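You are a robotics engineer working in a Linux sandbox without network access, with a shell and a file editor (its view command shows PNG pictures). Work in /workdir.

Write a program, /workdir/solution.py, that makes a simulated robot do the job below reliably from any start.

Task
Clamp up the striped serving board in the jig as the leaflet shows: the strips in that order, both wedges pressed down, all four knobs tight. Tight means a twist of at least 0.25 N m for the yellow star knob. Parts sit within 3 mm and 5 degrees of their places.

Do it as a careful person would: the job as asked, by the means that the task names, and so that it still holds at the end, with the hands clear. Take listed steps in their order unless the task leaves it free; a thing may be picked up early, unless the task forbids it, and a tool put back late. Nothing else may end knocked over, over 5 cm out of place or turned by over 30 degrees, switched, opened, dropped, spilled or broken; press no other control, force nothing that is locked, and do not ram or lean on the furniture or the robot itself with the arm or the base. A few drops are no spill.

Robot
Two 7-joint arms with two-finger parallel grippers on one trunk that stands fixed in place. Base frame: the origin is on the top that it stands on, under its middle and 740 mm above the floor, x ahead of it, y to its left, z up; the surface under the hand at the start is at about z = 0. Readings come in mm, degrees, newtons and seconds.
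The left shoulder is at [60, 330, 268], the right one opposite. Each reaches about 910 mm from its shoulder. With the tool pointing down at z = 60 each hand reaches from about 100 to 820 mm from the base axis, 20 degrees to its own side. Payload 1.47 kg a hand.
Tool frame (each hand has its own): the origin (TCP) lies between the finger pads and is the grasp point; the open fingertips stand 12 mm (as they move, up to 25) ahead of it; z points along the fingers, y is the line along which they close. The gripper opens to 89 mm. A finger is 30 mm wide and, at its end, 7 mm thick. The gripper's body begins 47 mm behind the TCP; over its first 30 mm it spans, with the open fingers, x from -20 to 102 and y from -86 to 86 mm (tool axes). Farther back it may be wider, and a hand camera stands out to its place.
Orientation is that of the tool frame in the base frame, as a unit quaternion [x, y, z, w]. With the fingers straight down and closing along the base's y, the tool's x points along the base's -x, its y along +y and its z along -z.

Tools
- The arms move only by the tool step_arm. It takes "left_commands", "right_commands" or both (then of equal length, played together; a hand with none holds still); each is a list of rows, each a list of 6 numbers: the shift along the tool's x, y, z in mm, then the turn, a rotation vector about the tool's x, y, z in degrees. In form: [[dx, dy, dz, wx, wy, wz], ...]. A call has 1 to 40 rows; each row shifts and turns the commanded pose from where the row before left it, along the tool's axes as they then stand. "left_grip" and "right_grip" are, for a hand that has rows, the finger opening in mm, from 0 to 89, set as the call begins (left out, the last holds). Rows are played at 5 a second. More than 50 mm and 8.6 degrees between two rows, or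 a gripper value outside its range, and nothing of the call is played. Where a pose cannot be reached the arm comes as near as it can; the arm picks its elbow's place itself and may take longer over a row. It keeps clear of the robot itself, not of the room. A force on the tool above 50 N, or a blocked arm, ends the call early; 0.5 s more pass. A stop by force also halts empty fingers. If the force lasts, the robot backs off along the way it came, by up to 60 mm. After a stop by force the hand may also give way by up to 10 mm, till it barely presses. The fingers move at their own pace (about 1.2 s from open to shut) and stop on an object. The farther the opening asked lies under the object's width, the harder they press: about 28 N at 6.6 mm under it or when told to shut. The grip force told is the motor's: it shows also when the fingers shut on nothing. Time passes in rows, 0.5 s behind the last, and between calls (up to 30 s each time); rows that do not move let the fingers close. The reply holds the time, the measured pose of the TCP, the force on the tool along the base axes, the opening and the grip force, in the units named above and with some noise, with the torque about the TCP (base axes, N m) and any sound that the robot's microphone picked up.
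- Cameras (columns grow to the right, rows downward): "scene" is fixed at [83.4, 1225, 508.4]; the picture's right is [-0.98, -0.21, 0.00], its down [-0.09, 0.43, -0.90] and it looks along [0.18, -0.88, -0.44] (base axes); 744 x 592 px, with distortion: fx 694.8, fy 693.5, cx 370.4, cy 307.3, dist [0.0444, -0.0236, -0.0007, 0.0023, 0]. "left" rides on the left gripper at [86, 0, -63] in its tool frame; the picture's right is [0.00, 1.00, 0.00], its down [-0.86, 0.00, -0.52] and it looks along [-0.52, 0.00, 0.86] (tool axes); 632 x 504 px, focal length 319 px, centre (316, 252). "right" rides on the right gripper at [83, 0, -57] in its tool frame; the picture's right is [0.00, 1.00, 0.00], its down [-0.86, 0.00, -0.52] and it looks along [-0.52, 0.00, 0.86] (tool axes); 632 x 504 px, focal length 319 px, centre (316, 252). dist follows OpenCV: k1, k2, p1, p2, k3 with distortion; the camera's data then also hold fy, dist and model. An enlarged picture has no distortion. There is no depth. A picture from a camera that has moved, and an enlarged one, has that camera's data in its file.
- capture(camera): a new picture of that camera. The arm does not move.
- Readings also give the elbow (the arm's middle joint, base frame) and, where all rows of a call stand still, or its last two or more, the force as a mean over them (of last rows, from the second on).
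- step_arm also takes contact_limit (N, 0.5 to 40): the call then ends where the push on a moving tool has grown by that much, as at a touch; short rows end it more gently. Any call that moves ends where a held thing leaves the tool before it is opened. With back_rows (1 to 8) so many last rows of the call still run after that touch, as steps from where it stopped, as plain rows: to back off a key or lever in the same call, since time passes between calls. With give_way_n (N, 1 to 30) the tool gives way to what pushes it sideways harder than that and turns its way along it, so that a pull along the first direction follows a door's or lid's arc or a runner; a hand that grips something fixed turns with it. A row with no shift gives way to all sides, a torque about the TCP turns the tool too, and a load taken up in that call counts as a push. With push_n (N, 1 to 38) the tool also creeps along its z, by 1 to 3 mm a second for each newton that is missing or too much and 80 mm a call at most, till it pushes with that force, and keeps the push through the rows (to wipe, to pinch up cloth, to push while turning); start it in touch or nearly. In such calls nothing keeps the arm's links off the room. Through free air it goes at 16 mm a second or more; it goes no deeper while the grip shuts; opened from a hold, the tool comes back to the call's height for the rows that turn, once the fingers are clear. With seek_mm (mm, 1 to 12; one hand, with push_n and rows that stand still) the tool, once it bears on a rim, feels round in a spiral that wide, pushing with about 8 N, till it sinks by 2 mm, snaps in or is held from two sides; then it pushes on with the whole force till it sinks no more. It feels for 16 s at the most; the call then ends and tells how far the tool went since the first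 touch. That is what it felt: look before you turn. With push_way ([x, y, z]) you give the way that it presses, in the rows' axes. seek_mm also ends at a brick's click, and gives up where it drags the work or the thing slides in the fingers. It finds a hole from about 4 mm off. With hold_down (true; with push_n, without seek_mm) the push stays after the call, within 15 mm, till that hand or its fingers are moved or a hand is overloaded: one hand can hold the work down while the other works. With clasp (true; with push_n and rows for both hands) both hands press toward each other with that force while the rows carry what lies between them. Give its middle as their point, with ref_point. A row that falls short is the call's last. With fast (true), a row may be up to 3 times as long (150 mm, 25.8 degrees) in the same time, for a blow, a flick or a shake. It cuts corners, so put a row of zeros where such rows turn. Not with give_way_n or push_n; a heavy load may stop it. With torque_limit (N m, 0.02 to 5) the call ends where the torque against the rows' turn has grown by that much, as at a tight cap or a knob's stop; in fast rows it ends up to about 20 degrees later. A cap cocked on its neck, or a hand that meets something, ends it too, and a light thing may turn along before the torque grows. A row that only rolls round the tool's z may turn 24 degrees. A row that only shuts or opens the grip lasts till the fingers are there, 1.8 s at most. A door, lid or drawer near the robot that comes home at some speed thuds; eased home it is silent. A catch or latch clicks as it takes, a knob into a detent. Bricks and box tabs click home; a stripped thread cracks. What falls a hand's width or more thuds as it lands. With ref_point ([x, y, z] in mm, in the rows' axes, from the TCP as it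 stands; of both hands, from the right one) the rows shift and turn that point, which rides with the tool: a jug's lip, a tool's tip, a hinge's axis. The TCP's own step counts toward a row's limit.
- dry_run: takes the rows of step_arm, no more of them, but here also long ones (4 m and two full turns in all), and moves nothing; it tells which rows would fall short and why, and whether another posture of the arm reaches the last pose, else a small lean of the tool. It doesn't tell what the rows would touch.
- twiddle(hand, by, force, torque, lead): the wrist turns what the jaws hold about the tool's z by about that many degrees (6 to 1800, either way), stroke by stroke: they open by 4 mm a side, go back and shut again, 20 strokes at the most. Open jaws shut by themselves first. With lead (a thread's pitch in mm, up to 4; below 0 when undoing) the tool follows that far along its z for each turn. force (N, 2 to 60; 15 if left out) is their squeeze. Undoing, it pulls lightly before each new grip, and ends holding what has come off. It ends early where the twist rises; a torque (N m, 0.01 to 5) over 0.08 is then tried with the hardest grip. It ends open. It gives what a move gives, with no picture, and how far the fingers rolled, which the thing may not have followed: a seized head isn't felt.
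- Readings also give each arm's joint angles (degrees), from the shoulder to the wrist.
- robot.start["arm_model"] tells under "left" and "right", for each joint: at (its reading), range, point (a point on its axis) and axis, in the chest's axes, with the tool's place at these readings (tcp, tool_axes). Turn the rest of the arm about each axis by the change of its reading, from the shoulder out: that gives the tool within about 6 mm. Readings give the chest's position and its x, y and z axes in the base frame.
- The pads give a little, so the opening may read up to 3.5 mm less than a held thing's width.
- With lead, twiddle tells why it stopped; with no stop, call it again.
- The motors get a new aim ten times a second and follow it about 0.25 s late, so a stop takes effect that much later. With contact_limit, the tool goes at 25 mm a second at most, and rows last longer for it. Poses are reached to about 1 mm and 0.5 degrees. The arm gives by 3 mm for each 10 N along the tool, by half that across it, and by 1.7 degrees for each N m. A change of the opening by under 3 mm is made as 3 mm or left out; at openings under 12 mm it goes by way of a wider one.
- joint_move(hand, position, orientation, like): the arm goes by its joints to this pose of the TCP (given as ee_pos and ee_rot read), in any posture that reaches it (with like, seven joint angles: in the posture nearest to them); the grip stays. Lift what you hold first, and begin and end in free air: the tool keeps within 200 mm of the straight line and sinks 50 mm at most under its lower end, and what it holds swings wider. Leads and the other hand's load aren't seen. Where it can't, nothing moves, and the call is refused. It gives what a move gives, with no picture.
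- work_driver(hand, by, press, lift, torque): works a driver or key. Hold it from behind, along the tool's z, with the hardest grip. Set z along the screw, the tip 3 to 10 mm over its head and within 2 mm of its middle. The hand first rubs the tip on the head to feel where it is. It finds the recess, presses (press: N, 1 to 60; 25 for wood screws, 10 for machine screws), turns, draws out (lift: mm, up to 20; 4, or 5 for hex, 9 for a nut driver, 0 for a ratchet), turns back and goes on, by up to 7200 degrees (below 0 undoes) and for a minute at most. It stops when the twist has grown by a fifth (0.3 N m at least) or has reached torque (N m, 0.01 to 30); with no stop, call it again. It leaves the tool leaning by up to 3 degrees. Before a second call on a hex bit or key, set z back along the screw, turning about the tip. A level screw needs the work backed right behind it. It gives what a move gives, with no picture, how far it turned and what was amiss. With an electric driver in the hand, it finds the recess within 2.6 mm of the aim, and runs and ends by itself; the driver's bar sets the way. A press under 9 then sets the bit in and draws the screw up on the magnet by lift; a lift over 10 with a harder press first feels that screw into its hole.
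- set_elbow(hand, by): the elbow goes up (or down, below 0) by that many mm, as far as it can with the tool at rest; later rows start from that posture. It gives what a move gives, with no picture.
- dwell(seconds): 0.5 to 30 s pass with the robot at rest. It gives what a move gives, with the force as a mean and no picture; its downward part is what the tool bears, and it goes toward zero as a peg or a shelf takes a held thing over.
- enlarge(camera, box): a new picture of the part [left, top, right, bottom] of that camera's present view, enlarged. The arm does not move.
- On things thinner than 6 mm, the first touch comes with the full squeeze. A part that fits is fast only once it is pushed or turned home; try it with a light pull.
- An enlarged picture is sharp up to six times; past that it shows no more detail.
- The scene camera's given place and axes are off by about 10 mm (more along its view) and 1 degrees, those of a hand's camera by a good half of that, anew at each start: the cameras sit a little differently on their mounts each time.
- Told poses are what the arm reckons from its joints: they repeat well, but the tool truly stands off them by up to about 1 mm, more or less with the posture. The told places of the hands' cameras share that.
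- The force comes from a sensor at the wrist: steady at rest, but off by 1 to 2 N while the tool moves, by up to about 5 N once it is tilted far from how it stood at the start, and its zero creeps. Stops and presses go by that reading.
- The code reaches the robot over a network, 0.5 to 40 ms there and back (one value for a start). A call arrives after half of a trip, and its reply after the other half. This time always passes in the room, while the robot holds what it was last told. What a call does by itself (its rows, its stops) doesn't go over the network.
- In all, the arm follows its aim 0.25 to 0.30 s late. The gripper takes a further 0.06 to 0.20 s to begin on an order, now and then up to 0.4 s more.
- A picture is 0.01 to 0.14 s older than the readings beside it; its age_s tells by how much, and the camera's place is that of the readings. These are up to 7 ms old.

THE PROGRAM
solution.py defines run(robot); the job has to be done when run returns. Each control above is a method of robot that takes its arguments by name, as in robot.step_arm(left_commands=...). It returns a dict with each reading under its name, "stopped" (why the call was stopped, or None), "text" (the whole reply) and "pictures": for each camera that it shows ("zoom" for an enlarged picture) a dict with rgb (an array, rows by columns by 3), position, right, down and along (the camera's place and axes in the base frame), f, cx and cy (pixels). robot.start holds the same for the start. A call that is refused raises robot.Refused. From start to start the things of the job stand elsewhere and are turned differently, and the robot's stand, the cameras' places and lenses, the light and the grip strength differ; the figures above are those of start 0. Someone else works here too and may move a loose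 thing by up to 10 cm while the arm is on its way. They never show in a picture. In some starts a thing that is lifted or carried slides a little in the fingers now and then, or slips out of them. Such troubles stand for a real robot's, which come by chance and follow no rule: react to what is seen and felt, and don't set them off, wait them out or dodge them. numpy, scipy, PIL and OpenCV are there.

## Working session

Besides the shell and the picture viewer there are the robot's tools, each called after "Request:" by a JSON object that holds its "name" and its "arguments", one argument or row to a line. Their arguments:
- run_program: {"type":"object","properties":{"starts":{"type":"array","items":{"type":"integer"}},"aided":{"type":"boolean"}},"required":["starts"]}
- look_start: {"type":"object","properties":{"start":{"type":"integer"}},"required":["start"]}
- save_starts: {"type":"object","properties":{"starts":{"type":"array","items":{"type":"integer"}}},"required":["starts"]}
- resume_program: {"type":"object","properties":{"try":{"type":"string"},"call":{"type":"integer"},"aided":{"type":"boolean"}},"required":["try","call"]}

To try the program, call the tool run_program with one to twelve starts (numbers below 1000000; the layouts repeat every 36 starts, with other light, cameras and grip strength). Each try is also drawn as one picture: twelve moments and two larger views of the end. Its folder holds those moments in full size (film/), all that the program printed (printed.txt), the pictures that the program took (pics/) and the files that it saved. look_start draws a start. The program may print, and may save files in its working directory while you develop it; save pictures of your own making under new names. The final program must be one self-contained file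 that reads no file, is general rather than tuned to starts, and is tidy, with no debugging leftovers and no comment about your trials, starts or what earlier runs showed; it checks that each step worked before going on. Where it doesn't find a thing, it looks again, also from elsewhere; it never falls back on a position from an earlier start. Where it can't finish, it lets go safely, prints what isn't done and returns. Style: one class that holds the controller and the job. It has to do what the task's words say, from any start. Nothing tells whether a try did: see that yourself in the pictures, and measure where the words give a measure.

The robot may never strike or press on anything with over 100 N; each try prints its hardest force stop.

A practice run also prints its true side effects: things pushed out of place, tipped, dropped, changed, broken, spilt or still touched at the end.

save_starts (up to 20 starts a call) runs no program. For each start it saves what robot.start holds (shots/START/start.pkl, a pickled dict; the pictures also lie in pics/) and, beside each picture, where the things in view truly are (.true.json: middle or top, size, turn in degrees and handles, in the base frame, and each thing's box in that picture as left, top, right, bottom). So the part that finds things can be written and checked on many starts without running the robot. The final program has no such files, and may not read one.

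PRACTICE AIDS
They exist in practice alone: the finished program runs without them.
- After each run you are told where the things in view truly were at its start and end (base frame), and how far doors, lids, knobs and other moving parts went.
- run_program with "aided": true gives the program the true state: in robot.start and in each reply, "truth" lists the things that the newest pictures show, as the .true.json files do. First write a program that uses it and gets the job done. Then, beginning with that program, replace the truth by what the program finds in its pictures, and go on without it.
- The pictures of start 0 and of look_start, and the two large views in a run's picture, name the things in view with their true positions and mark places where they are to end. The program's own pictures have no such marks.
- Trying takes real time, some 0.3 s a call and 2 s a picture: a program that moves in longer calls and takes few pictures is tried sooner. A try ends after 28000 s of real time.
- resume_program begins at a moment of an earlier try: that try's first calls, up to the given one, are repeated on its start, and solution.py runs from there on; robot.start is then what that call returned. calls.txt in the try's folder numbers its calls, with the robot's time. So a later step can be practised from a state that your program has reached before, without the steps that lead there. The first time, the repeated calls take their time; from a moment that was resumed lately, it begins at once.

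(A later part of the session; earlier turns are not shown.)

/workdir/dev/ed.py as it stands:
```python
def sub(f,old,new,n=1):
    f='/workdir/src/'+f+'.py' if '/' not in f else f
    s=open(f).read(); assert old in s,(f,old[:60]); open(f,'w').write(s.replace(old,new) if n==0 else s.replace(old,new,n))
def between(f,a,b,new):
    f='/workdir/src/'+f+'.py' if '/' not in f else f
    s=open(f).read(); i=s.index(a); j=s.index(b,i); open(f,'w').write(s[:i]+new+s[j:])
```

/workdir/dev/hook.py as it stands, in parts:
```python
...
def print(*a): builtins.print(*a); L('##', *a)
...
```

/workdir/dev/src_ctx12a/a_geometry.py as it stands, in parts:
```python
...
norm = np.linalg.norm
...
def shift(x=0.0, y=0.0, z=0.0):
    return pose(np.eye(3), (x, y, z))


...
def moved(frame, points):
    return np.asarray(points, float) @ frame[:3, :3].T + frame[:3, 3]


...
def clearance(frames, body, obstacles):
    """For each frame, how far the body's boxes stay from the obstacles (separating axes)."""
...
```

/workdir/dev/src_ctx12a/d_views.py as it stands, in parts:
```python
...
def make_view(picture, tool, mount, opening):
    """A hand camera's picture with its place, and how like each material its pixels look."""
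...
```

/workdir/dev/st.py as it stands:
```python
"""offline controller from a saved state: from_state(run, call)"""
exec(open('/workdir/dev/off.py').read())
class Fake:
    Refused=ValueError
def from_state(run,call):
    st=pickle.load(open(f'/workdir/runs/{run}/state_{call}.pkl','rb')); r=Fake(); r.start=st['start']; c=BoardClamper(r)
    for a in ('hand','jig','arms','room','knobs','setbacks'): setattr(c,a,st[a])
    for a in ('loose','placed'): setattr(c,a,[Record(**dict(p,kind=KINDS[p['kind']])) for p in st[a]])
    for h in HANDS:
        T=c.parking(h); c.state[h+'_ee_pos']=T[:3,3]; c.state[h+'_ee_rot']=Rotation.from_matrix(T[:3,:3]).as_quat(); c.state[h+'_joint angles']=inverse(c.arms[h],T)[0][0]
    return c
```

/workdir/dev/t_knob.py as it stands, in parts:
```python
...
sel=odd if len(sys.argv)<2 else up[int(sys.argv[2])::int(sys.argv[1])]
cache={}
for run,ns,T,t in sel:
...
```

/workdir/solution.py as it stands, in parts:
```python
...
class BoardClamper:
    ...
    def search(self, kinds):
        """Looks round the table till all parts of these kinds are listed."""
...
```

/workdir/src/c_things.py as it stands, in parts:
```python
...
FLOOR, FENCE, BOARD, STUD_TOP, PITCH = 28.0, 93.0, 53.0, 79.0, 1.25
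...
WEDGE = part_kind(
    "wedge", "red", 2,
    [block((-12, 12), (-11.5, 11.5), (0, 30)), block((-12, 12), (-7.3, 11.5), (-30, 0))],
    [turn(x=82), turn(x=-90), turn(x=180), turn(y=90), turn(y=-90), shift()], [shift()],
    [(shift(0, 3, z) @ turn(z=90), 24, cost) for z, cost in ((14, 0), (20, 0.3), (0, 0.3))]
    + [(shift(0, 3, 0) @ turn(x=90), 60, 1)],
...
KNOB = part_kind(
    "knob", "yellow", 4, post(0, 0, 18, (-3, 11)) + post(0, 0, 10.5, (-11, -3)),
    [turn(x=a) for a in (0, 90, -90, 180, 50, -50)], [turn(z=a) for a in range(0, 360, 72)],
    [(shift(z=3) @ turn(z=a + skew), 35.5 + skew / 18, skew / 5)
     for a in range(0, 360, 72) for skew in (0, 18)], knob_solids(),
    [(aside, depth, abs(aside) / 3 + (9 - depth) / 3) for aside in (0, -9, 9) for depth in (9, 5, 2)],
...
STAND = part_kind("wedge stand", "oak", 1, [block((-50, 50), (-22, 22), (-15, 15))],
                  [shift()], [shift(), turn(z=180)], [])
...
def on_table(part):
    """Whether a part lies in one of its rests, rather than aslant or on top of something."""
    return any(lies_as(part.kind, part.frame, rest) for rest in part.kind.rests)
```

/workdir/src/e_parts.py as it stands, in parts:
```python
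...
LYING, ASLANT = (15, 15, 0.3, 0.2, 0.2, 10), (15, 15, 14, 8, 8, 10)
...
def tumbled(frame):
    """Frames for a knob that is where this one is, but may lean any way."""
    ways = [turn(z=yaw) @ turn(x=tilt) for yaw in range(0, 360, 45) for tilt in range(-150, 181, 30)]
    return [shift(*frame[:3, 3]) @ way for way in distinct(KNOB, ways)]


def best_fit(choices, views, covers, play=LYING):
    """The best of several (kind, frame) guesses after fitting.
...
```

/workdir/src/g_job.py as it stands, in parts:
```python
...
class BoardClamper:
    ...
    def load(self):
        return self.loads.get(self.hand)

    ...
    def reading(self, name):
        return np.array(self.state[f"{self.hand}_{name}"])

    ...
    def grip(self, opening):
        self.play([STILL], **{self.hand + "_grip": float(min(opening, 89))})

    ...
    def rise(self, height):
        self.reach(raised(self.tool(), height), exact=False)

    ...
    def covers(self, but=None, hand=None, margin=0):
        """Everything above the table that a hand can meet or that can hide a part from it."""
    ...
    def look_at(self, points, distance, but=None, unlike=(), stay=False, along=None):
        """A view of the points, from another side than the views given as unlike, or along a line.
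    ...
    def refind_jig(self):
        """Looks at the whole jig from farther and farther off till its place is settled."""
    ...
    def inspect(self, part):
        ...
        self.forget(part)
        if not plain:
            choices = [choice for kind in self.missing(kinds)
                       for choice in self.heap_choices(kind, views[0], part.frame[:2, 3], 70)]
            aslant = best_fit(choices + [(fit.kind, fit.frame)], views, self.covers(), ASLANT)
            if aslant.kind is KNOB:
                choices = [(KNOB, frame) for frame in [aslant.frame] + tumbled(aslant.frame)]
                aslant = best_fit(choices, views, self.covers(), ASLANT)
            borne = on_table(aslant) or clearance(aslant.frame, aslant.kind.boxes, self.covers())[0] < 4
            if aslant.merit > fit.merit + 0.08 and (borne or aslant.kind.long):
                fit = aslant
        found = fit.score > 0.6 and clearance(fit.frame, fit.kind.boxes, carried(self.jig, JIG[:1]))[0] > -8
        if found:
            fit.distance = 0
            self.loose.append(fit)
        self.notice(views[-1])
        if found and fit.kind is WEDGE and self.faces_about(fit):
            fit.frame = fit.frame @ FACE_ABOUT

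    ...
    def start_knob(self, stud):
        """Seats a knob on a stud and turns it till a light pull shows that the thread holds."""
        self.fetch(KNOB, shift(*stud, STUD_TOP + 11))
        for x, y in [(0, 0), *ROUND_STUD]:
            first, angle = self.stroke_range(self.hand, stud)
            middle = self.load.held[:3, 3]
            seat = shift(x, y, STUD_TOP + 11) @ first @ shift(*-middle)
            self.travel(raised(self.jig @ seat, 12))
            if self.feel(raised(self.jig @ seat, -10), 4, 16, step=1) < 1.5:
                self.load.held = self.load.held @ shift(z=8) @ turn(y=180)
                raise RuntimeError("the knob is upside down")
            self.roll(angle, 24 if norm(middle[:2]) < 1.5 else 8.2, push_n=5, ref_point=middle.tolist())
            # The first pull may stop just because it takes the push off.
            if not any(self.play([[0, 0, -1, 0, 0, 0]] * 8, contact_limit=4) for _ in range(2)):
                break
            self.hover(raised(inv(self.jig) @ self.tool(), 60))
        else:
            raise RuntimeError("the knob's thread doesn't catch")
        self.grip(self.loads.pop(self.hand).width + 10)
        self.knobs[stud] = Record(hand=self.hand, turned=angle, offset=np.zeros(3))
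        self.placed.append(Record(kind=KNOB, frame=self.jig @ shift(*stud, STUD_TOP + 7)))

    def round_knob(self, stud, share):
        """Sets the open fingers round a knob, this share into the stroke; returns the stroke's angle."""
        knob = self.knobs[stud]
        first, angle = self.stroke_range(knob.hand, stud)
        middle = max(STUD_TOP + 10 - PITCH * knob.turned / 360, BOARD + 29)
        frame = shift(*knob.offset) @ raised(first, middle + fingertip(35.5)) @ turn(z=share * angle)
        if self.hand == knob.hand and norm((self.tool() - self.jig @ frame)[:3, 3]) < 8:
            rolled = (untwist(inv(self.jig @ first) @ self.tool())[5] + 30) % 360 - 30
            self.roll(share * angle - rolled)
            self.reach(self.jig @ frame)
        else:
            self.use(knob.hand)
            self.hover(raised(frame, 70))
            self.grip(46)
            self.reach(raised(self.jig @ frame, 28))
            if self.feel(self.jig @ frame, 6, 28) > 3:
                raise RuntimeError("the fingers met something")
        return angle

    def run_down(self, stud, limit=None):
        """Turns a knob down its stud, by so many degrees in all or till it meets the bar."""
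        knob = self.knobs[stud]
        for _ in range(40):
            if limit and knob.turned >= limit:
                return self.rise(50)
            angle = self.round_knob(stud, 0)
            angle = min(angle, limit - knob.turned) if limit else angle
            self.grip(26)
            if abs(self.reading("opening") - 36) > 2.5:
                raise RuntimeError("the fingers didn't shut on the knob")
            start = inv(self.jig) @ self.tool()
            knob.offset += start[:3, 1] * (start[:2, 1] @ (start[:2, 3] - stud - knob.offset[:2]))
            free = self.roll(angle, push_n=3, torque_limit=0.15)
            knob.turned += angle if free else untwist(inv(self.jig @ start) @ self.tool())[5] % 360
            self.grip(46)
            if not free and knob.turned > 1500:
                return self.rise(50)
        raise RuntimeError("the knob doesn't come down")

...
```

```bash
cd /workdir; cat > /tmp/t.py <<'E'
src=open('dev/t_knob.py').read().replace("cache={}","sel=[s for s in sel if s[1][0]==1169]\n_b=best_fit\ndef best_fit(ch,v,c,play=LYING):\n    f=_b(ch,v,c,play); print(len(ch),'%.2f %.2f %.2f'%(f.score,f.likeness,f.rank),f.frame[:3,2],f.frame[:3,3],clearance(f.frame,KNOB.boxes,c),on_table(f)); return f")
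exec(src)
E
python3 /tmp/t.py; cat /tmp/bash_jobs.1000/f11968096351/stdout
```

```text
25 0.14 0.00 0.14 [ 0.05 -1.   -0.  ] [  57.97 -223.05   17.33] [30.63] True
25 0.84 0.00 0.84 [-0.  0.  1.] [  56.11 -235.35   11.12] [11.32] True
129 0.93 1.00 1.17 [0.1  0.76 0.64] [  55.61 -236.76   15.41] [13.78] False
97 0.93 1.00 1.18 [0.04 0.77 0.63] [  55.89 -236.56   16.1 ] [14.42] False
040_start78 [1169, 1172] true 50 got 0 score 0.84 res 0.00 [ 0.1  1.6 -4.9] 13.6s BAD
n 1
21
040_start78 [1169, 1172] true 50 got 0 score 0.84 res 0.00 [ 0.1  1.6 -4.9] 13.6s BAD
```

```bash
cd /workdir; cat > /tmp/e3.py <<'E'
exec(open('/workdir/dev/ed.py').read())
sub('g_job','''            borne = on_table(aslant) or clearance(aslant.frame, aslant.kind.boxes, self.covers())[0] < 4
            if aslant.merit > fit.merit + 0.08 and (borne or aslant.kind.long):
''','''            leaning = clearance(aslant.frame, aslant.kind.boxes, self.covers())[0] < 4
            if aslant.merit > fit.merit + 0.08 and (leaning or aslant.kind not in (WEDGE, STAND)):
''')
E
python3 /tmp/e3.py; python3 /tmp/t.py | tail -2; sleep 120; cat /tmp/bash_jobs.1000/f11968096351/stdout
```

```text
040_start78 [1169, 1172] true 50 got 51 score 0.93 res 1.00 [-0.1  0.4  0.1] 11.8s 
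n 1
21
040_start78 [1169, 1172] true 50 got 0 score 0.84 res 0.00 [ 0.1  1.6 -4.9] 13.6s BAD
032_start10 [545, 547] true 0 got 0 score 0.80 res 1.00 [-0.1  0.1  0.3] 12.2s 
032_start10 [722, 724] true 0 got 0 score 0.83 res 1.00 [0.3 0.4 0.1] 14.1s 
032_start18 [540, 542] true 0 got 0 score 0.85 res 1.00 [-0.8  0.8  0.3] 13.0s 
032_start18 [741, 743] true 0 got 0 score 0.85 res 1.00 [-0.3  1.2  0.7] 13.8s 
034_start22 [79, 81] true 0 got 0 score 0.86 res 1.00 [0.  0.5 0.4] 13.1s 
runs/036_start22 [79, 81] 0 NOT FOUND
037_start26 [890, 892] true 0 got 0 score 0.86 res 1.00 [-0.5 -0.6  0.4] 13.0s 
037_start27 [567, 568] true 0 got 0 score 0.96 res 1.00 [-60.3  32.5   0. ] 1.9s BAD
038_start15 [692, 695] true 0 got 50 score 0.79 res 0.99 [4.2 0.8 4.2] 5.3s BAD
runs/038_start21 [1033, 1035] 0 NOT FOUND
038_start6 [803, 805] true 0 got 3 score 0.97 res 1.00 [-0.2 -0.6  1.8] 13.1s 
039_start39 [77, 82] true 0 got 0 score 0.92 res 1.00 [ 4.1 -0.9  0.4] 1.8s BAD
040_start75 [1141, 1144] true 0 got 2 score 0.97 res 1.00 [0.3 0.6 0.4] 13.4s 
040_start78 [873, 876] true 0 got 0 score 0.74 res 0.50 [-0.2  0.6  0.1] 14.5s 
n 113
```

```bash
cd /workdir; for a in "036_start22 79 81" "038_start21 1033 1035" "038_start15 692 695" "040_start78 873 876"; do set -- $a; python3 dev/sv.py runs/$1 /tmp/p_$1.jpg 2 0.6 $2 $3; done; python3 -c "
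import cv2,numpy as np
I=[cv2.imread('/tmp/p_%s.jpg'%n) for n in ('036_start22','038_start21','038_start15','040_start78')]
cv2.imwrite('/tmp/a.jpg',np.vstack([np.hstack(I[:2]),np.hstack(I[2:])]))"
```

```text
(no output)
```

View /tmp/a.jpg

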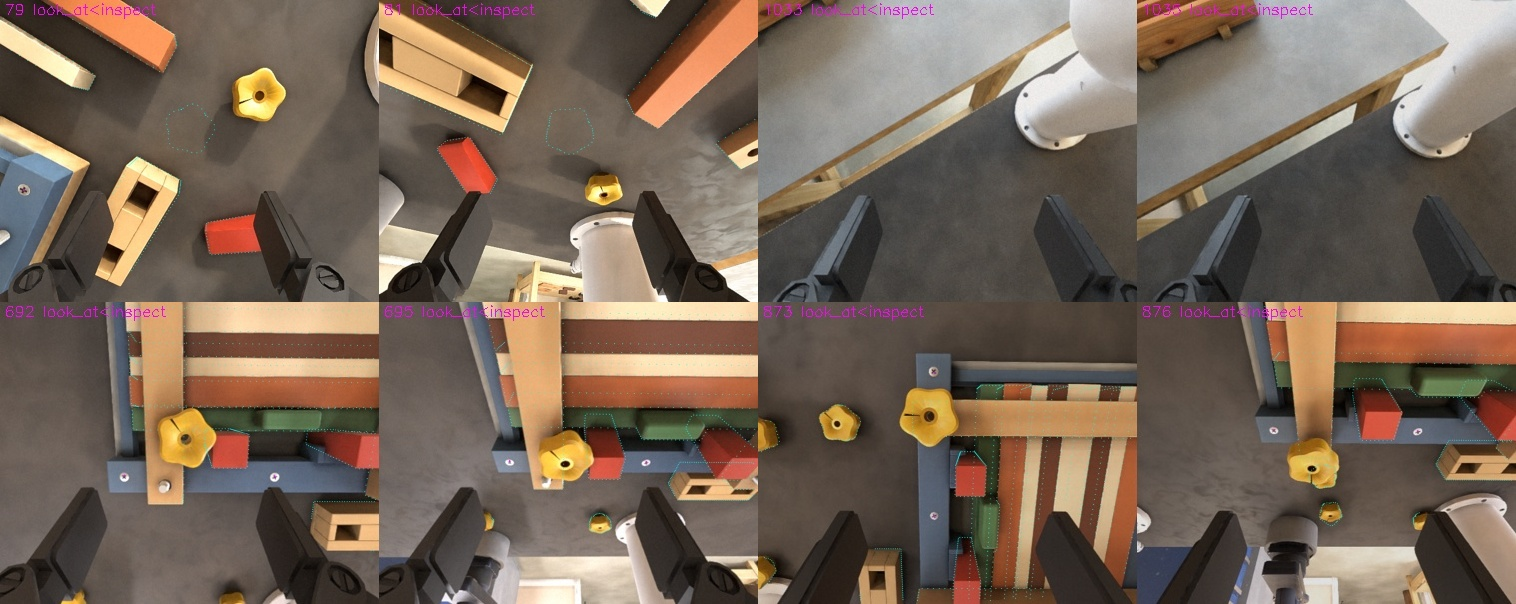

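```bash
cd /workdir; cat > /tmp/e4.py <<'E'
exec(open('/workdir/dev/ed.py').read())
sub('g_job','''        self.knobs[stud] = Record(hand=self.hand, turned=angle, offset=np.zeros(3))
        self.placed.append(Record(kind=KNOB, frame=self.jig @ shift(*stud, STUD_TOP + 7)))
''','''        self.knobs[stud] = Record(kind=KNOB, frame=self.jig @ shift(*stud, STUD_TOP + 7),
                                  hand=self.hand, turned=angle, offset=np.zeros(3))
        self.placed.append(self.knobs[stud])

    def review_knob(self, stud):
        """Looks at a knob that the fingers missed; unless it is upright on its stud, it counts as lost."""
        knob, views = self.knobs[stud], []
        self.grip(46)
        self.rise(50)
        self.refind_jig()
        while len(views) < 2:
            views.append(self.look_at(moved(knob.frame, KNOB.points), 160, knob, views, True))
        fit = best_fit([(KNOB, frame) for frame in tumbled(knob.frame)], views, self.covers(knob), ASLANT)
        if fit.score < 0.5 or fit.frame[2, 2] < 0.95 or norm((fit.frame - knob.frame)[:2, 3]) > 6:
            self.placed = [part for part in self.placed if part is not knob]
            del self.knobs[stud]
''')
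sub('g_job','''        knob = self.knobs[stud]
        for _ in range(40):
''','''        if stud not in self.knobs:
            self.start_knob(stud)
        knob = self.knobs[stud]
        for _ in range(40):
''')
sub('g_job','''            if abs(self.reading("opening") - 36) > 2.5:
''','''            if abs(self.reading("opening") - 36) > 2.5:
                self.review_knob(stud)
''')
E
python3 /tmp/e4.py
cat > /tmp/t.py <<'E'
exec(open('/workdir/dev/st.py').read())
def logged(run,n):
    d=pickle.load(open(f'{run}/v/{n:04d}.pkl','rb')); rgb=cv2.imread(f'{run}/v/{n:04d}.png')[...,::-1].copy()
    v=make_view(dict(rgb=rgb,f=319.2,cx=316,cy=252),d['tool'],d['mount'],d['opening']); v.hand=d['hand']; return v,d
for run,k,ns,stud in (('040_start48',1234,(1238,1248),(96,-108)),('040_start48',1234,(1238,1248),(-96,-108)),('040_start78',899,(873,876),(-96,-108))):
    c=from_state(run,k); V=[logged('runs/'+run,n)[0] for n in ns]; F=c.jig@shift(*stud,STUD_TOP+7)
    knob=min(c.placed,key=lambda p:norm(p.frame-F))
    f=best_fit([(KNOB,T) for T in tumbled(F)],V,c.covers(knob),ASLANT); print(run,stud,'%.2f %.2f'%(f.score,f.likeness),f.frame[:3,2],(f.frame-F)[:3,3])
E
python3 /tmp/t.py; for s in 75 78 70 57 48 61; do echo $s; grep -A1 "LOOK look_at faces_about" runs/040_start$s/log.txt | wc -l;  grep "   fit .*wedge" runs/040_start$s/log.txt | grep -v "take\|check" | awk '{printf "%s ", $4} NR%2==0 {printf "| "}'; echo; done
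```

```text
040_start48 (96, -108) 0.67 0.50 [ 0.27 -0.23 -0.93] [-6.01  3.35  4.2 ]
040_start48 (-96, -108) 0.94 1.00 [0.02 0.08 1.  ] [-0.63  0.29 -1.23]
040_start78 (-96, -108) 0.85 1.00 [0.06 0.16 0.99] [3.82 5.08 4.7 ]
75
23
0.92 0.86 | 0.74 0.62 | 0.95 0.77 | 0.92 0.85 | 0.94 0.82 | 0.62 0.49 | 0.93 0.82 | 0.93 0.81 | 
78
23
0.95 0.84 | 0.96 0.86 | 0.77 0.63 | 0.79 0.93 | 0.87 0.72 | 0.87 0.72 | 0.93 0.84 | 0.94 0.82 | 
70
17
0.95 0.84 | 0.89 0.80 | 0.95 0.77 | 0.94 0.84 | 0.94 0.81 | 0.90 0.79 | 
57
29
0.94 0.84 | 0.92 0.91 | 0.73 0.92 | 0.95 0.85 | 0.93 0.82 | 0.76 0.95 | 0.89 0.86 | 0.89 0.87 | 0.94 0.85 | 0.80 0.67 | 
48
14
0.96 0.83 | 0.94 0.88 | 0.85 0.78 | 0.92 0.85 | 0.92 0.81 | 
61
23
0.91 0.77 | 0.95 0.85 | 0.89 0.78 | 0.84 0.74 | 0.95 0.76 | 0.89 0.82 | 0.94 0.85 | 0.81 0.72 | 
```

```bash
cd /workdir; dev/build.sh final; wc solution.py; awk 'length>110' solution.py | wc -l; awk 'length>100' solution.py | wc -l; python3 -m pyflakes solution.py 2>&1 | head; cat src/a_geometry.py src/b_robot.py src/f_plans.py; sed -n 125,215p src/d_views.py
```

```text
 1923 11790 97324 solution.py
0
47
python3.13: No module named pyflakes
"""Clamp up a striped serving board in its jig with two arms and their hand cameras.

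Lengths are in mm, angles in degrees; a pose is a 4 x 4 matrix.
"""
from itertools import product
from types import SimpleNamespace as Record

import cv2
import numpy as np
from scipy.optimize import least_squares
from scipy.spatial import ConvexHull
from scipy.spatial.transform import Rotation

HANDS = ("left", "right")
inv = np.linalg.inv
norm = np.linalg.norm


# ---------------------------------------------------------------- poses and boxes

def pose(rot, pos):
    rot = np.asarray(rot, float)
    out = np.zeros(rot.shape[:-2] + (4, 4))
    out[..., :3, :3], out[..., :3, 3], out[..., 3, 3] = rot, pos, 1
    return out


def shift(x=0.0, y=0.0, z=0.0):
    return pose(np.eye(3), (x, y, z))


def turn(x=0.0, y=0.0, z=0.0):
    return pose(Rotation.from_rotvec((x, y, z), degrees=True).as_matrix(), 0)


def twist(six):
    """The pose for a shift and a rotation vector."""
    return shift(*six[:3]) @ turn(*six[3:])


def untwist(frame):
    return np.r_[frame[:3, 3], Rotation.from_matrix(frame[:3, :3]).as_rotvec(degrees=True)]


def unit(vectors):
    return vectors / np.maximum(norm(vectors, axis=-1, keepdims=True), 1e-9)


def moved(frame, points):
    return np.asarray(points, float) @ frame[:3, :3].T + frame[:3, 3]


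def raised(frames, height):
    return shift(z=height) @ frames


def withdrawn(tools, distance):
    """Tool poses moved along their pads, as nearly upward as that can be."""
    across = tools[..., :3, 1]
    out = tools.copy()
    out[..., :3, 3] += distance * unit((0, 0, 1) - across * across[..., 2:])
    return out


def apart(frame, other):
    """The distance and the angle between two poses."""
    change = untwist(inv(frame) @ other)
    return norm(change[:3]), norm(change[3:])


def downward(yaw=0.0, tilt=0.0):
    """Fingers down, the camera's side toward yaw; a tilt swings the fingers to that side."""
    return turn(z=yaw) @ turn(x=180) @ turn(y=tilt)


def block(x, y, z):
    """A box from its three ranges: the pose of its middle and its half sizes."""
    ranges = np.array([x, y, z], float)
    return shift(*ranges.mean(1)), np.ptp(ranges, axis=1) / 2


def post(x, y, radius, z):
    """An upright cylinder as four boxes that make an octagon."""
    middle, half = block((-radius, radius), (-0.42 * radius, 0.42 * radius), z)
    return [(shift(x, y) @ turn(z=a) @ middle, half) for a in (0, 45, 90, 135)]


def carried(frame, boxes):
    return [(frame @ middle, half) for middle, half in boxes]


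def grown(boxes, margin):
    return [(middle, half + margin) for middle, half in boxes]


def cube(half):
    return block(*[(-half, half)] * 3)


def corners(box):
    return moved(box[0], np.array(list(product((-1, 1), repeat=3))) * box[1])


def clearance(frames, body, obstacles):
    """For each frame, how far the body's boxes stay from the obstacles (separating axes)."""
    frames = np.reshape(frames, (-1, 4, 4))
    least = np.full(len(frames), 50.0)
    if not (len(frames) and obstacles):
        return least
    here, a = frames[:, None] @ np.array([b[0] for b in body]), np.array([b[1] for b in body])
    there, b = inv(np.array([o[0] for o in obstacles])), np.array([o[1] for o in obstacles])
    offset = (here[..., 3] @ there[:, :3].reshape(-1, 4).T).reshape(len(frames), len(a), -1, 3)
    near = np.maximum(abs(offset) - b, 0) ** 2 @ np.ones(3) < (norm(a, axis=1)[:, None] + 50) ** 2
    n, i, k = np.nonzero(near)
    rot, offset = there[k, :3, :3] @ here[n, i, :3, :3], offset[n, i, k]
    own, other = rot.transpose(0, 2, 1), np.broadcast_to(np.eye(3), rot.shape)
    crossed = np.cross(own[:, :, None], other[:, None]).reshape(-1, 9, 3)
    axes = np.concatenate([own, other, crossed], 1)
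    gap = (abs(axes @ offset[..., None]) - abs(axes @ rot) @ a[i, :, None]
           - abs(axes) @ b[k, :, None])[..., 0]
    length = norm(axes, axis=2)
    gap = np.where(length > 0.05, gap / np.maximum(length, 0.05), -np.inf)
    np.minimum.at(least, n, gap.max(1, initial=-np.inf))
    return least


# ---------------------------------------------------------------- the robot

SELF_MARGIN = 20  # the room that the robot keeps between a hand and its other parts


def other_hand(hand):
    return HANDS[hand == HANDS[0]]


def fingertip(opening):
    """How far the fingertips stand ahead of the TCP; the fingers swing on 55 mm links."""
    return np.sqrt(55 ** 2 - (opening / 2 - 9) ** 2) - 30


def hand_boxes(opening):
    """Finger plates, their ribs and hinges, then knuckles, body, camera and wrist."""
    tip, pad, knuckle = fingertip(opening), opening / 2, 54 + 0.36 * opening
    fingers = [block((-wide, wide), (side * pad, side * (pad + thick)), (tip - far, tip - near))
               for wide, thick, near, far in ((15, 7.2, 0, 40), (10, 13.3, 8, 40), (15, 22, 40, 60))
               for side in (-1, 1)]
    return fingers + [block((-15, 15), (-knuckle, knuckle), (-72, -35)),
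                      block((-35, 35), (-53, 53), (-150, -47)),
                      block((-60, 75), (-20, 20), (-135, -80)),
                      block((66, 108), (-20, 20), (-95, -50)),
                      block((-42, 42), (-42, 42), (-290, -150))]


def stand_boxes(shoulders, margin):
    """The mast between the arms, and their columns with a margin."""
    boxes = post(0, 0, 47, (0, 50)) + [block((-120, 50), (-26, 26), (50, 118))]
    boxes += carried(shift(z=100) @ turn(y=-18), [block((-22, 22), (-22, 22), (0, 900))])
    for x, y, z in shoulders:
        boxes += post(x, y, 64, (0, 12)) + post(x + 4, y, 45 + margin, (12, z + 50))
        boxes += post(x + 18, y, 44 + margin, (20, 100))
    return boxes


def forward(arm, joints):
    """Tool poses, joint points and joint axes for many postures."""
    angles = np.radians(np.atleast_2d(joints) - arm.at)[..., None, None]
    skew = np.cross(np.eye(3), arm.axis[:, None])
    rot = np.eye(3) + np.sin(angles) * skew + (1 - np.cos(angles)) * (skew @ skew)
    links = pose(rot, arm.point - (rot @ arm.point[..., None])[..., 0])
    for k in range(1, 7):
        links[:, k] = links[:, k - 1] @ links[:, k]
    rot = links[..., :3, :3]
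    return (links[:, 6] @ arm.tool, (rot @ arm.point[..., None])[..., 0] + links[..., :3, 3],
            (rot @ arm.axis[..., None])[..., 0])


def tool_error(arm, joints, zeros):
    """How the tool stands off its told pose when the joints' zeros are off by these angles."""
    told, true = forward(arm, [joints, joints + zeros])[0]
    return inv(told) @ true


def link_spots(arm, joints):
    """Poses along the upper arm, the forearm and the wrist, for many postures."""
    points = forward(arm, joints)[1]
    spots = [points[:, a] + share * (points[:, b] - points[:, a])
             for a, b, shares in ((1, 2, (0.35, 0.7, 1)), (3, 4, (0, 0.25, 0.5, 0.75, 1)),
                                  (5, 6, (1,))) for share in shares]
    return pose(np.tile(np.eye(3), (len(points), len(spots), 1, 1)), np.stack(spots, 1))


def arm_boxes(arm, joints, margin):
    """An arm's links and its shoulder, which bulges to one side, with a margin."""
    x, y, z = arm.point[0]
    bulge = -65 * np.sign(y) * forward(arm, joints)[2][0, 1]
    return ([(spot, cube(48 + margin)[1]) for spot in link_spots(arm, joints)[0]]
            + [box for dx, dy, _ in (0 * bulge, bulge)
               for box in post(x + dx, y + dy, 55 + margin, (z - 60 - margin, z + 160))])


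def natural_posture(arm, goals):
    """A first guess with the elbow up, the arm facing the wrist and the hand turned as asked."""
    wrist = goals[:, :3, 3] - 247 * goals[:, :3, 2] - arm.point[0]
    joints = np.tile([0.0, -10, 0, 120, 0, 60, 0], (len(goals), 1))
    joints[:, 0] = np.degrees(np.arctan2(wrist[:, 1], wrist[:, 0])) * arm.axis[0, 2]
    tool, _, axes = forward(arm, joints)
    rest = tool[:, :3, :3].transpose(0, 2, 1) @ goals[:, :3, :3]
    roll = np.arctan2(rest[:, 1, 0] - rest[:, 0, 1], rest[:, 0, 0] + rest[:, 1, 1])
    joints[:, 6] = np.degrees(roll) * np.sign((axes[:, 6] * tool[:, :3, 2]).sum(1))
    return joints


def inverse(arm, goals, seeds=None):
    """Postures for many tool poses, and what each costs (infinite if out of reach)."""
    goals = np.reshape(goals, (-1, 4, 4))
    joints = natural_posture(arm, goals) if seeds is None else np.zeros((len(goals), 7)) + seeds
    low, high = arm.range[:, 0] + 4, arm.range[:, 1] - 4
    for step in range(45):
        joints = np.clip(joints, low, high)
        tool, points, axes = forward(arm, joints)
        swing = Rotation.from_matrix(goals[:, :3, :3] @ tool[:, :3, :3].transpose(0, 2, 1))
        miss = np.c_[goals[:, :3, 3] - tool[:, :3, 3], 200 * swing.as_rotvec()]
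        jac = np.concatenate([np.cross(axes, tool[:, None, :3, 3] - points), 200 * axes], 2)
        jac *= np.where((joints == low) | (joints == high), 0.1, 1)[..., None]
        cramped = np.maximum(joints - high + 25, 0) + np.minimum(joints - low - 25, 0)
        wish = -np.radians(0.4 * cramped + joints * [0, 0, 0.25, 0, 0.05, 0, 0]) * (step < 36)
        rest = miss - np.einsum("njk,nj->nk", jac, wish)
        pull = np.linalg.solve(jac.transpose(0, 2, 1) @ jac + 40 * np.eye(6), rest[..., None])
        change = np.degrees(wish + (jac @ pull)[..., 0])
        joints = joints + change / np.maximum(abs(change).max(1, keepdims=True) / 20, 1)
    stretch = norm(points[:, 4] - points[:, 0], axis=1)
    cost = (((cramped / 25) ** 2).sum(1) + (joints[:, 2] / 90) ** 2 + (joints[:, 4] / 150) ** 2
            + np.maximum(1 - abs(joints[:, 5]) / 20, 0) + np.maximum(stretch - 600, 0) / 30
            + np.maximum(abs(joints[:, [3, 6]]) - (172, 165), 0).sum(1) / 3)
    good = (norm(miss, axis=1) < 1) & (stretch < 642) & (points[:, 3, 2] > 200)
    return np.clip(joints, low, high), np.where(good, cost, np.inf)


# ---------------------------------------------------------------- choosing poses and ways

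STILL = [0.0] * 6
UP, OUTWARD = [np.array([0.0, 0.0, 1.0])], list(ring(0.92, range(0, 360, 45), 0.4))


def rows_along(frames, step, angle):
    """Rows for step_arm that lead straight from each frame to the next."""
    rows = []
    for start, end in zip(frames, frames[1:]):
        change = untwist(inv(start) @ end)
        count = int(max(norm(change[:3]) / step, norm(change[3:]) / angle)) + 1
        share = change / count
        rows += [np.r_[share[:3] @ turn(*share[3:] * k)[:3, :3], share[3:]].tolist()
                 for k in range(count)]
    return rows


def cheapest(plans):
    return min(plans, key=lambda plan: plan.cost)


def reach_costs(arm, tools, obstacles):
    """What each tool pose costs the arm, with its forearm clear of the obstacles."""
    joints, costs = inverse(arm, tools)
    good = np.isfinite(costs)
    if good.any():
        spots = link_spots(arm, joints[good])[:, 4:]
        room = clearance(spots, [cube(42)], obstacles).reshape(len(spots), -1).min(1)
        costs[good] += np.where(room > 0, np.maximum(1 - room / 30, 0), np.inf)
    return costs


def grasp_costs(arm, kind, frame, obstacles, costs, spare):
    """Adds to the costs of a kind's grasps those of coming down to it, or leaving it, at frame."""
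    tools = frame @ kind.grasps.frame
    tilt = np.degrees(np.arccos(np.clip(-tools[:, 2, 2], -1, 1)))
    costs = np.where(tilt < 56, costs + (tilt / 35) ** 2, np.inf)
    for width in np.unique(kind.grasps.width):
        some = np.flatnonzero(np.isfinite(costs) & (kind.grasps.width == width))
        shut = clearance(tools[some], hand_boxes(width), obstacles)
        low, near, high = (clearance(withdrawn(tools[some], height), hand_boxes(width + spare),
                                     obstacles) for height in (0, 8, 55))
        free = (np.minimum(shut, low) > 1.5) & (high > 4)
        costs[some] += np.where(free, np.maximum(1 - near / 10, 0), np.inf)
    for height in (0, 70):
        some = np.flatnonzero(np.isfinite(costs))
        if len(some):
            costs[some] += reach_costs(arm, withdrawn(tools[some], height), obstacles) / 2
    return costs


def sweep(first, last):
    """The postures on the joints' straight way, a few degrees apart."""
    return np.linspace(first, last, int(abs(last - first).max() / 3) + 2)


def exits(arm, frame, joints, body, obstacles, way):
    """Poses that the hand gets to freely on a straight way from a frame, with their postures."""
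    lengths = np.arange(0, max(440 - frame[2, 3], 1) if way[2] == 1 else 250, 15)
    frames = np.array([shift(*length * way) @ frame for length in lengths])
    postures, costs = inverse(arm, frames, joints)
    postures[0], costs[0] = joints, 0
    room = clearance(frames, body, obstacles)
    free = np.logical_and.accumulate((room > min(room[0] - 1, 2)) & np.isfinite(costs))
    steps = {k for k in (0, 2, 4, 7, 11, 16, 22, free.sum() - 1) if way[2] < 1 <= k or way[2] == 1}
    return [Record(frame=frames[k], joints=postures[k], length=lengths[k], room=room[k])
            for k in sorted(steps) if k < free.sum()]


def outlooks(mount, middle, distances):
    """Tool poses whose camera has this point a little above its picture's centre, with costs."""
    frames, costs = [], []
    for yaw, tilt, (rank, distance) in product(range(0, 360, 30), (20, 5, 35, 50, -10),
                                               enumerate(distances)):
        frame = downward(yaw, tilt)
        frame[:3, 3] = middle - moved(frame @ mount, (0, -0.12 * distance, distance))
        frames.append(frame)
        costs.append(abs(tilt - 20) / 25 + rank)
    return np.array(frames), np.array(costs)
        votes = votes + sample(np.float32(view.blue > 0.3), pixels)
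        seen = seen + within(view, pixels)
    score, frame = best_match(np.float32(votes / np.maximum(seen, 1)), xs, ys, 200, fences)
    return frame if score > 0.35 else None


def guides_side(views, jig):
    """Positive if the wedge guides show on the side where the frame has them."""
    spots = np.array([[(x + dx, side * -y, 56) for x in GUIDES for dx in (-15.5, 15.5)
                       for y in (82, 85, 88)] for side in (1, -1)])
    blue = sum(sample(np.clip(view.blue, 0, 0.4), project(view, moved(jig, spots)))
               for view in views)
    return blue[0].mean() - blue[1].mean()


def find_screws(view, jig, slack, covers=()):
    """The numbers and pixels of those of the fences' screw heads that the view shows."""
    steps = np.arange(-slack - 9, slack + 9.1, 0.5)
    radius = norm(grid(steps, steps, 0.0), axis=2)
    core = radius[2 * slack:-2 * slack, 2 * slack:-2 * slack]
    head = (core > 4).astype(np.float32)
    planes = box_planes(own_hand(view) + list(covers))
    numbers, pixels = [], []
    for number, screw in enumerate(SCREWS):
        rim = moved(jig, screw + ring(7.0, np.arange(0, 360, 60), 0.5))
        if (not within(view, project(view, rim)).all()
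                or hidden(view.camera[:3, 3], rim, planes).any()):
            continue
        patch = sample(view.blue, project(view, moved(jig, screw + grid(steps, steps, 0.0))))
        match = cv2.matchTemplate(patch, head, cv2.TM_CCOEFF_NORMED)
        _, score, _, (column, row) = cv2.minMaxLoc(match)
        if score > 0.6 and 0 < min(column, row) and max(column, row) < len(match) - 1:
            offsets = grid(steps[18:-18], steps[18:-18], 0.0)
            near = norm(offsets - offsets[row, column], axis=2) < 3
            offset = np.average(offsets[near], 0, np.maximum(match[near] - 0.8 * score, 0))
            numbers.append(number)
            pixels.append(project(view, moved(jig, screw + offset)))
    return numbers, np.reshape(pixels, (-1, 2))


def fit_screws(views, jig, slack, covers=(), arm=None):
    """The jig's frame and how many screws agree with it.

    If an arm is given, its camera's mount and its joints' zeros are put right as well.
    """
    found = [find_screws(view, jig, slack, covers) for view in views]

    def misses(change):
        frame = jig @ shift(*change[:2]) @ turn(z=change[2])
        out = []
        for view, (numbers, pixels) in zip(views, found):
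            if arm:
                view.tool = view.told @ tool_error(arm, view.joints, change[9:])
                view.camera = view.tool @ arm.mount @ twist(change[3:9])
            out.append((project(view, moved(frame, SCREWS[numbers])) - pixels).ravel())
        return np.concatenate(out + [change / doubts])

    doubts = np.repeat((30, 10, 20, 2, 0.4), (2, 1, 3, 3, 7))[:None if arm else 3]
    change = least_squares(misses, 0 * doubts, loss="soft_l1", f_scale=0.4).x
    change = least_squares(misses, change, loss="cauchy", f_scale=0.6).x
    agreed = (norm(misses(change)[:-len(change)].reshape(-1, 2), axis=1) < 1.5).sum()
    if arm:
        arm.mount, arm.zeros = arm.mount @ twist(change[3:9]), change[9:]
    return jig @ shift(*change[:2]) @ turn(z=change[2]), agreed


def find_leaflet(views, jig):
    """The middle of the foot of the white leaflet that stands behind the jig, if it shows."""
    def foot(x, y):
        return (x > 0) & (x < 20) & (y < 210), (abs(x) < 20) & (y < 240) & ((x < 0) | (y > 220))

    xs, ys = np.arange(260, 960, 4.0), np.arange(-480, 480, 4.0) + jig[1, 3]
    points, white, seen = grid(xs, ys, 0.0), 0.3, 1
    for view in views:
        screen = np.ones(view.blue.shape, np.uint8)
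        paint_over(screen, view, own_hand(view) + carried(jig, JIG), 0)
        shown = sample(screen, project(view, points))
        bright = sample(view.rgb, project(view, points)).min(2) > 1.5 * view.table
        white, seen = white + shown * bright, seen + shown
    score, frame = best_match(np.float32(white / seen), xs, ys, 248, foot, (-25, 25))
    return frame if score > 0.25 else None


def leaflet_boxes(foot, width=440):
    """The room that a leaflet takes up as it leans back from its foot."""
    return carried(foot @ shift(-6) @ turn(y=24), [block((0, 200), (-width / 2, width / 2), (0, 305))])
```

```bash
cd /workdir; python3 - <<'E'
import ast,re
s=open('solution.py').read(); t=ast.parse(s)
names=[n.name for n in ast.walk(t) if isinstance(n,ast.FunctionDef)]+[x.id for n in t.body if isinstance(n,ast.Assign) for tt in n.targets for x in ast.walk(tt) if isinstance(x,ast.Name)]
print([n for n in names if len(re.findall(r'\b'+n+r'\b',s))<2])
print([l for l in s.split('\n') if re.search(r'open\(|pickle|truth|trial|start \d|debug',l)])
import importlib.util; sp=importlib.util.spec_from_file_location('s','solution.py'); m=importlib.util.module_from_spec(sp); sp.loader.exec_module(m); print('ok')
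E
cp -r src dev/src_ctx12b; cp solution.py dev/final_v1.py
```

```text
['__init__']
[]
ok
```

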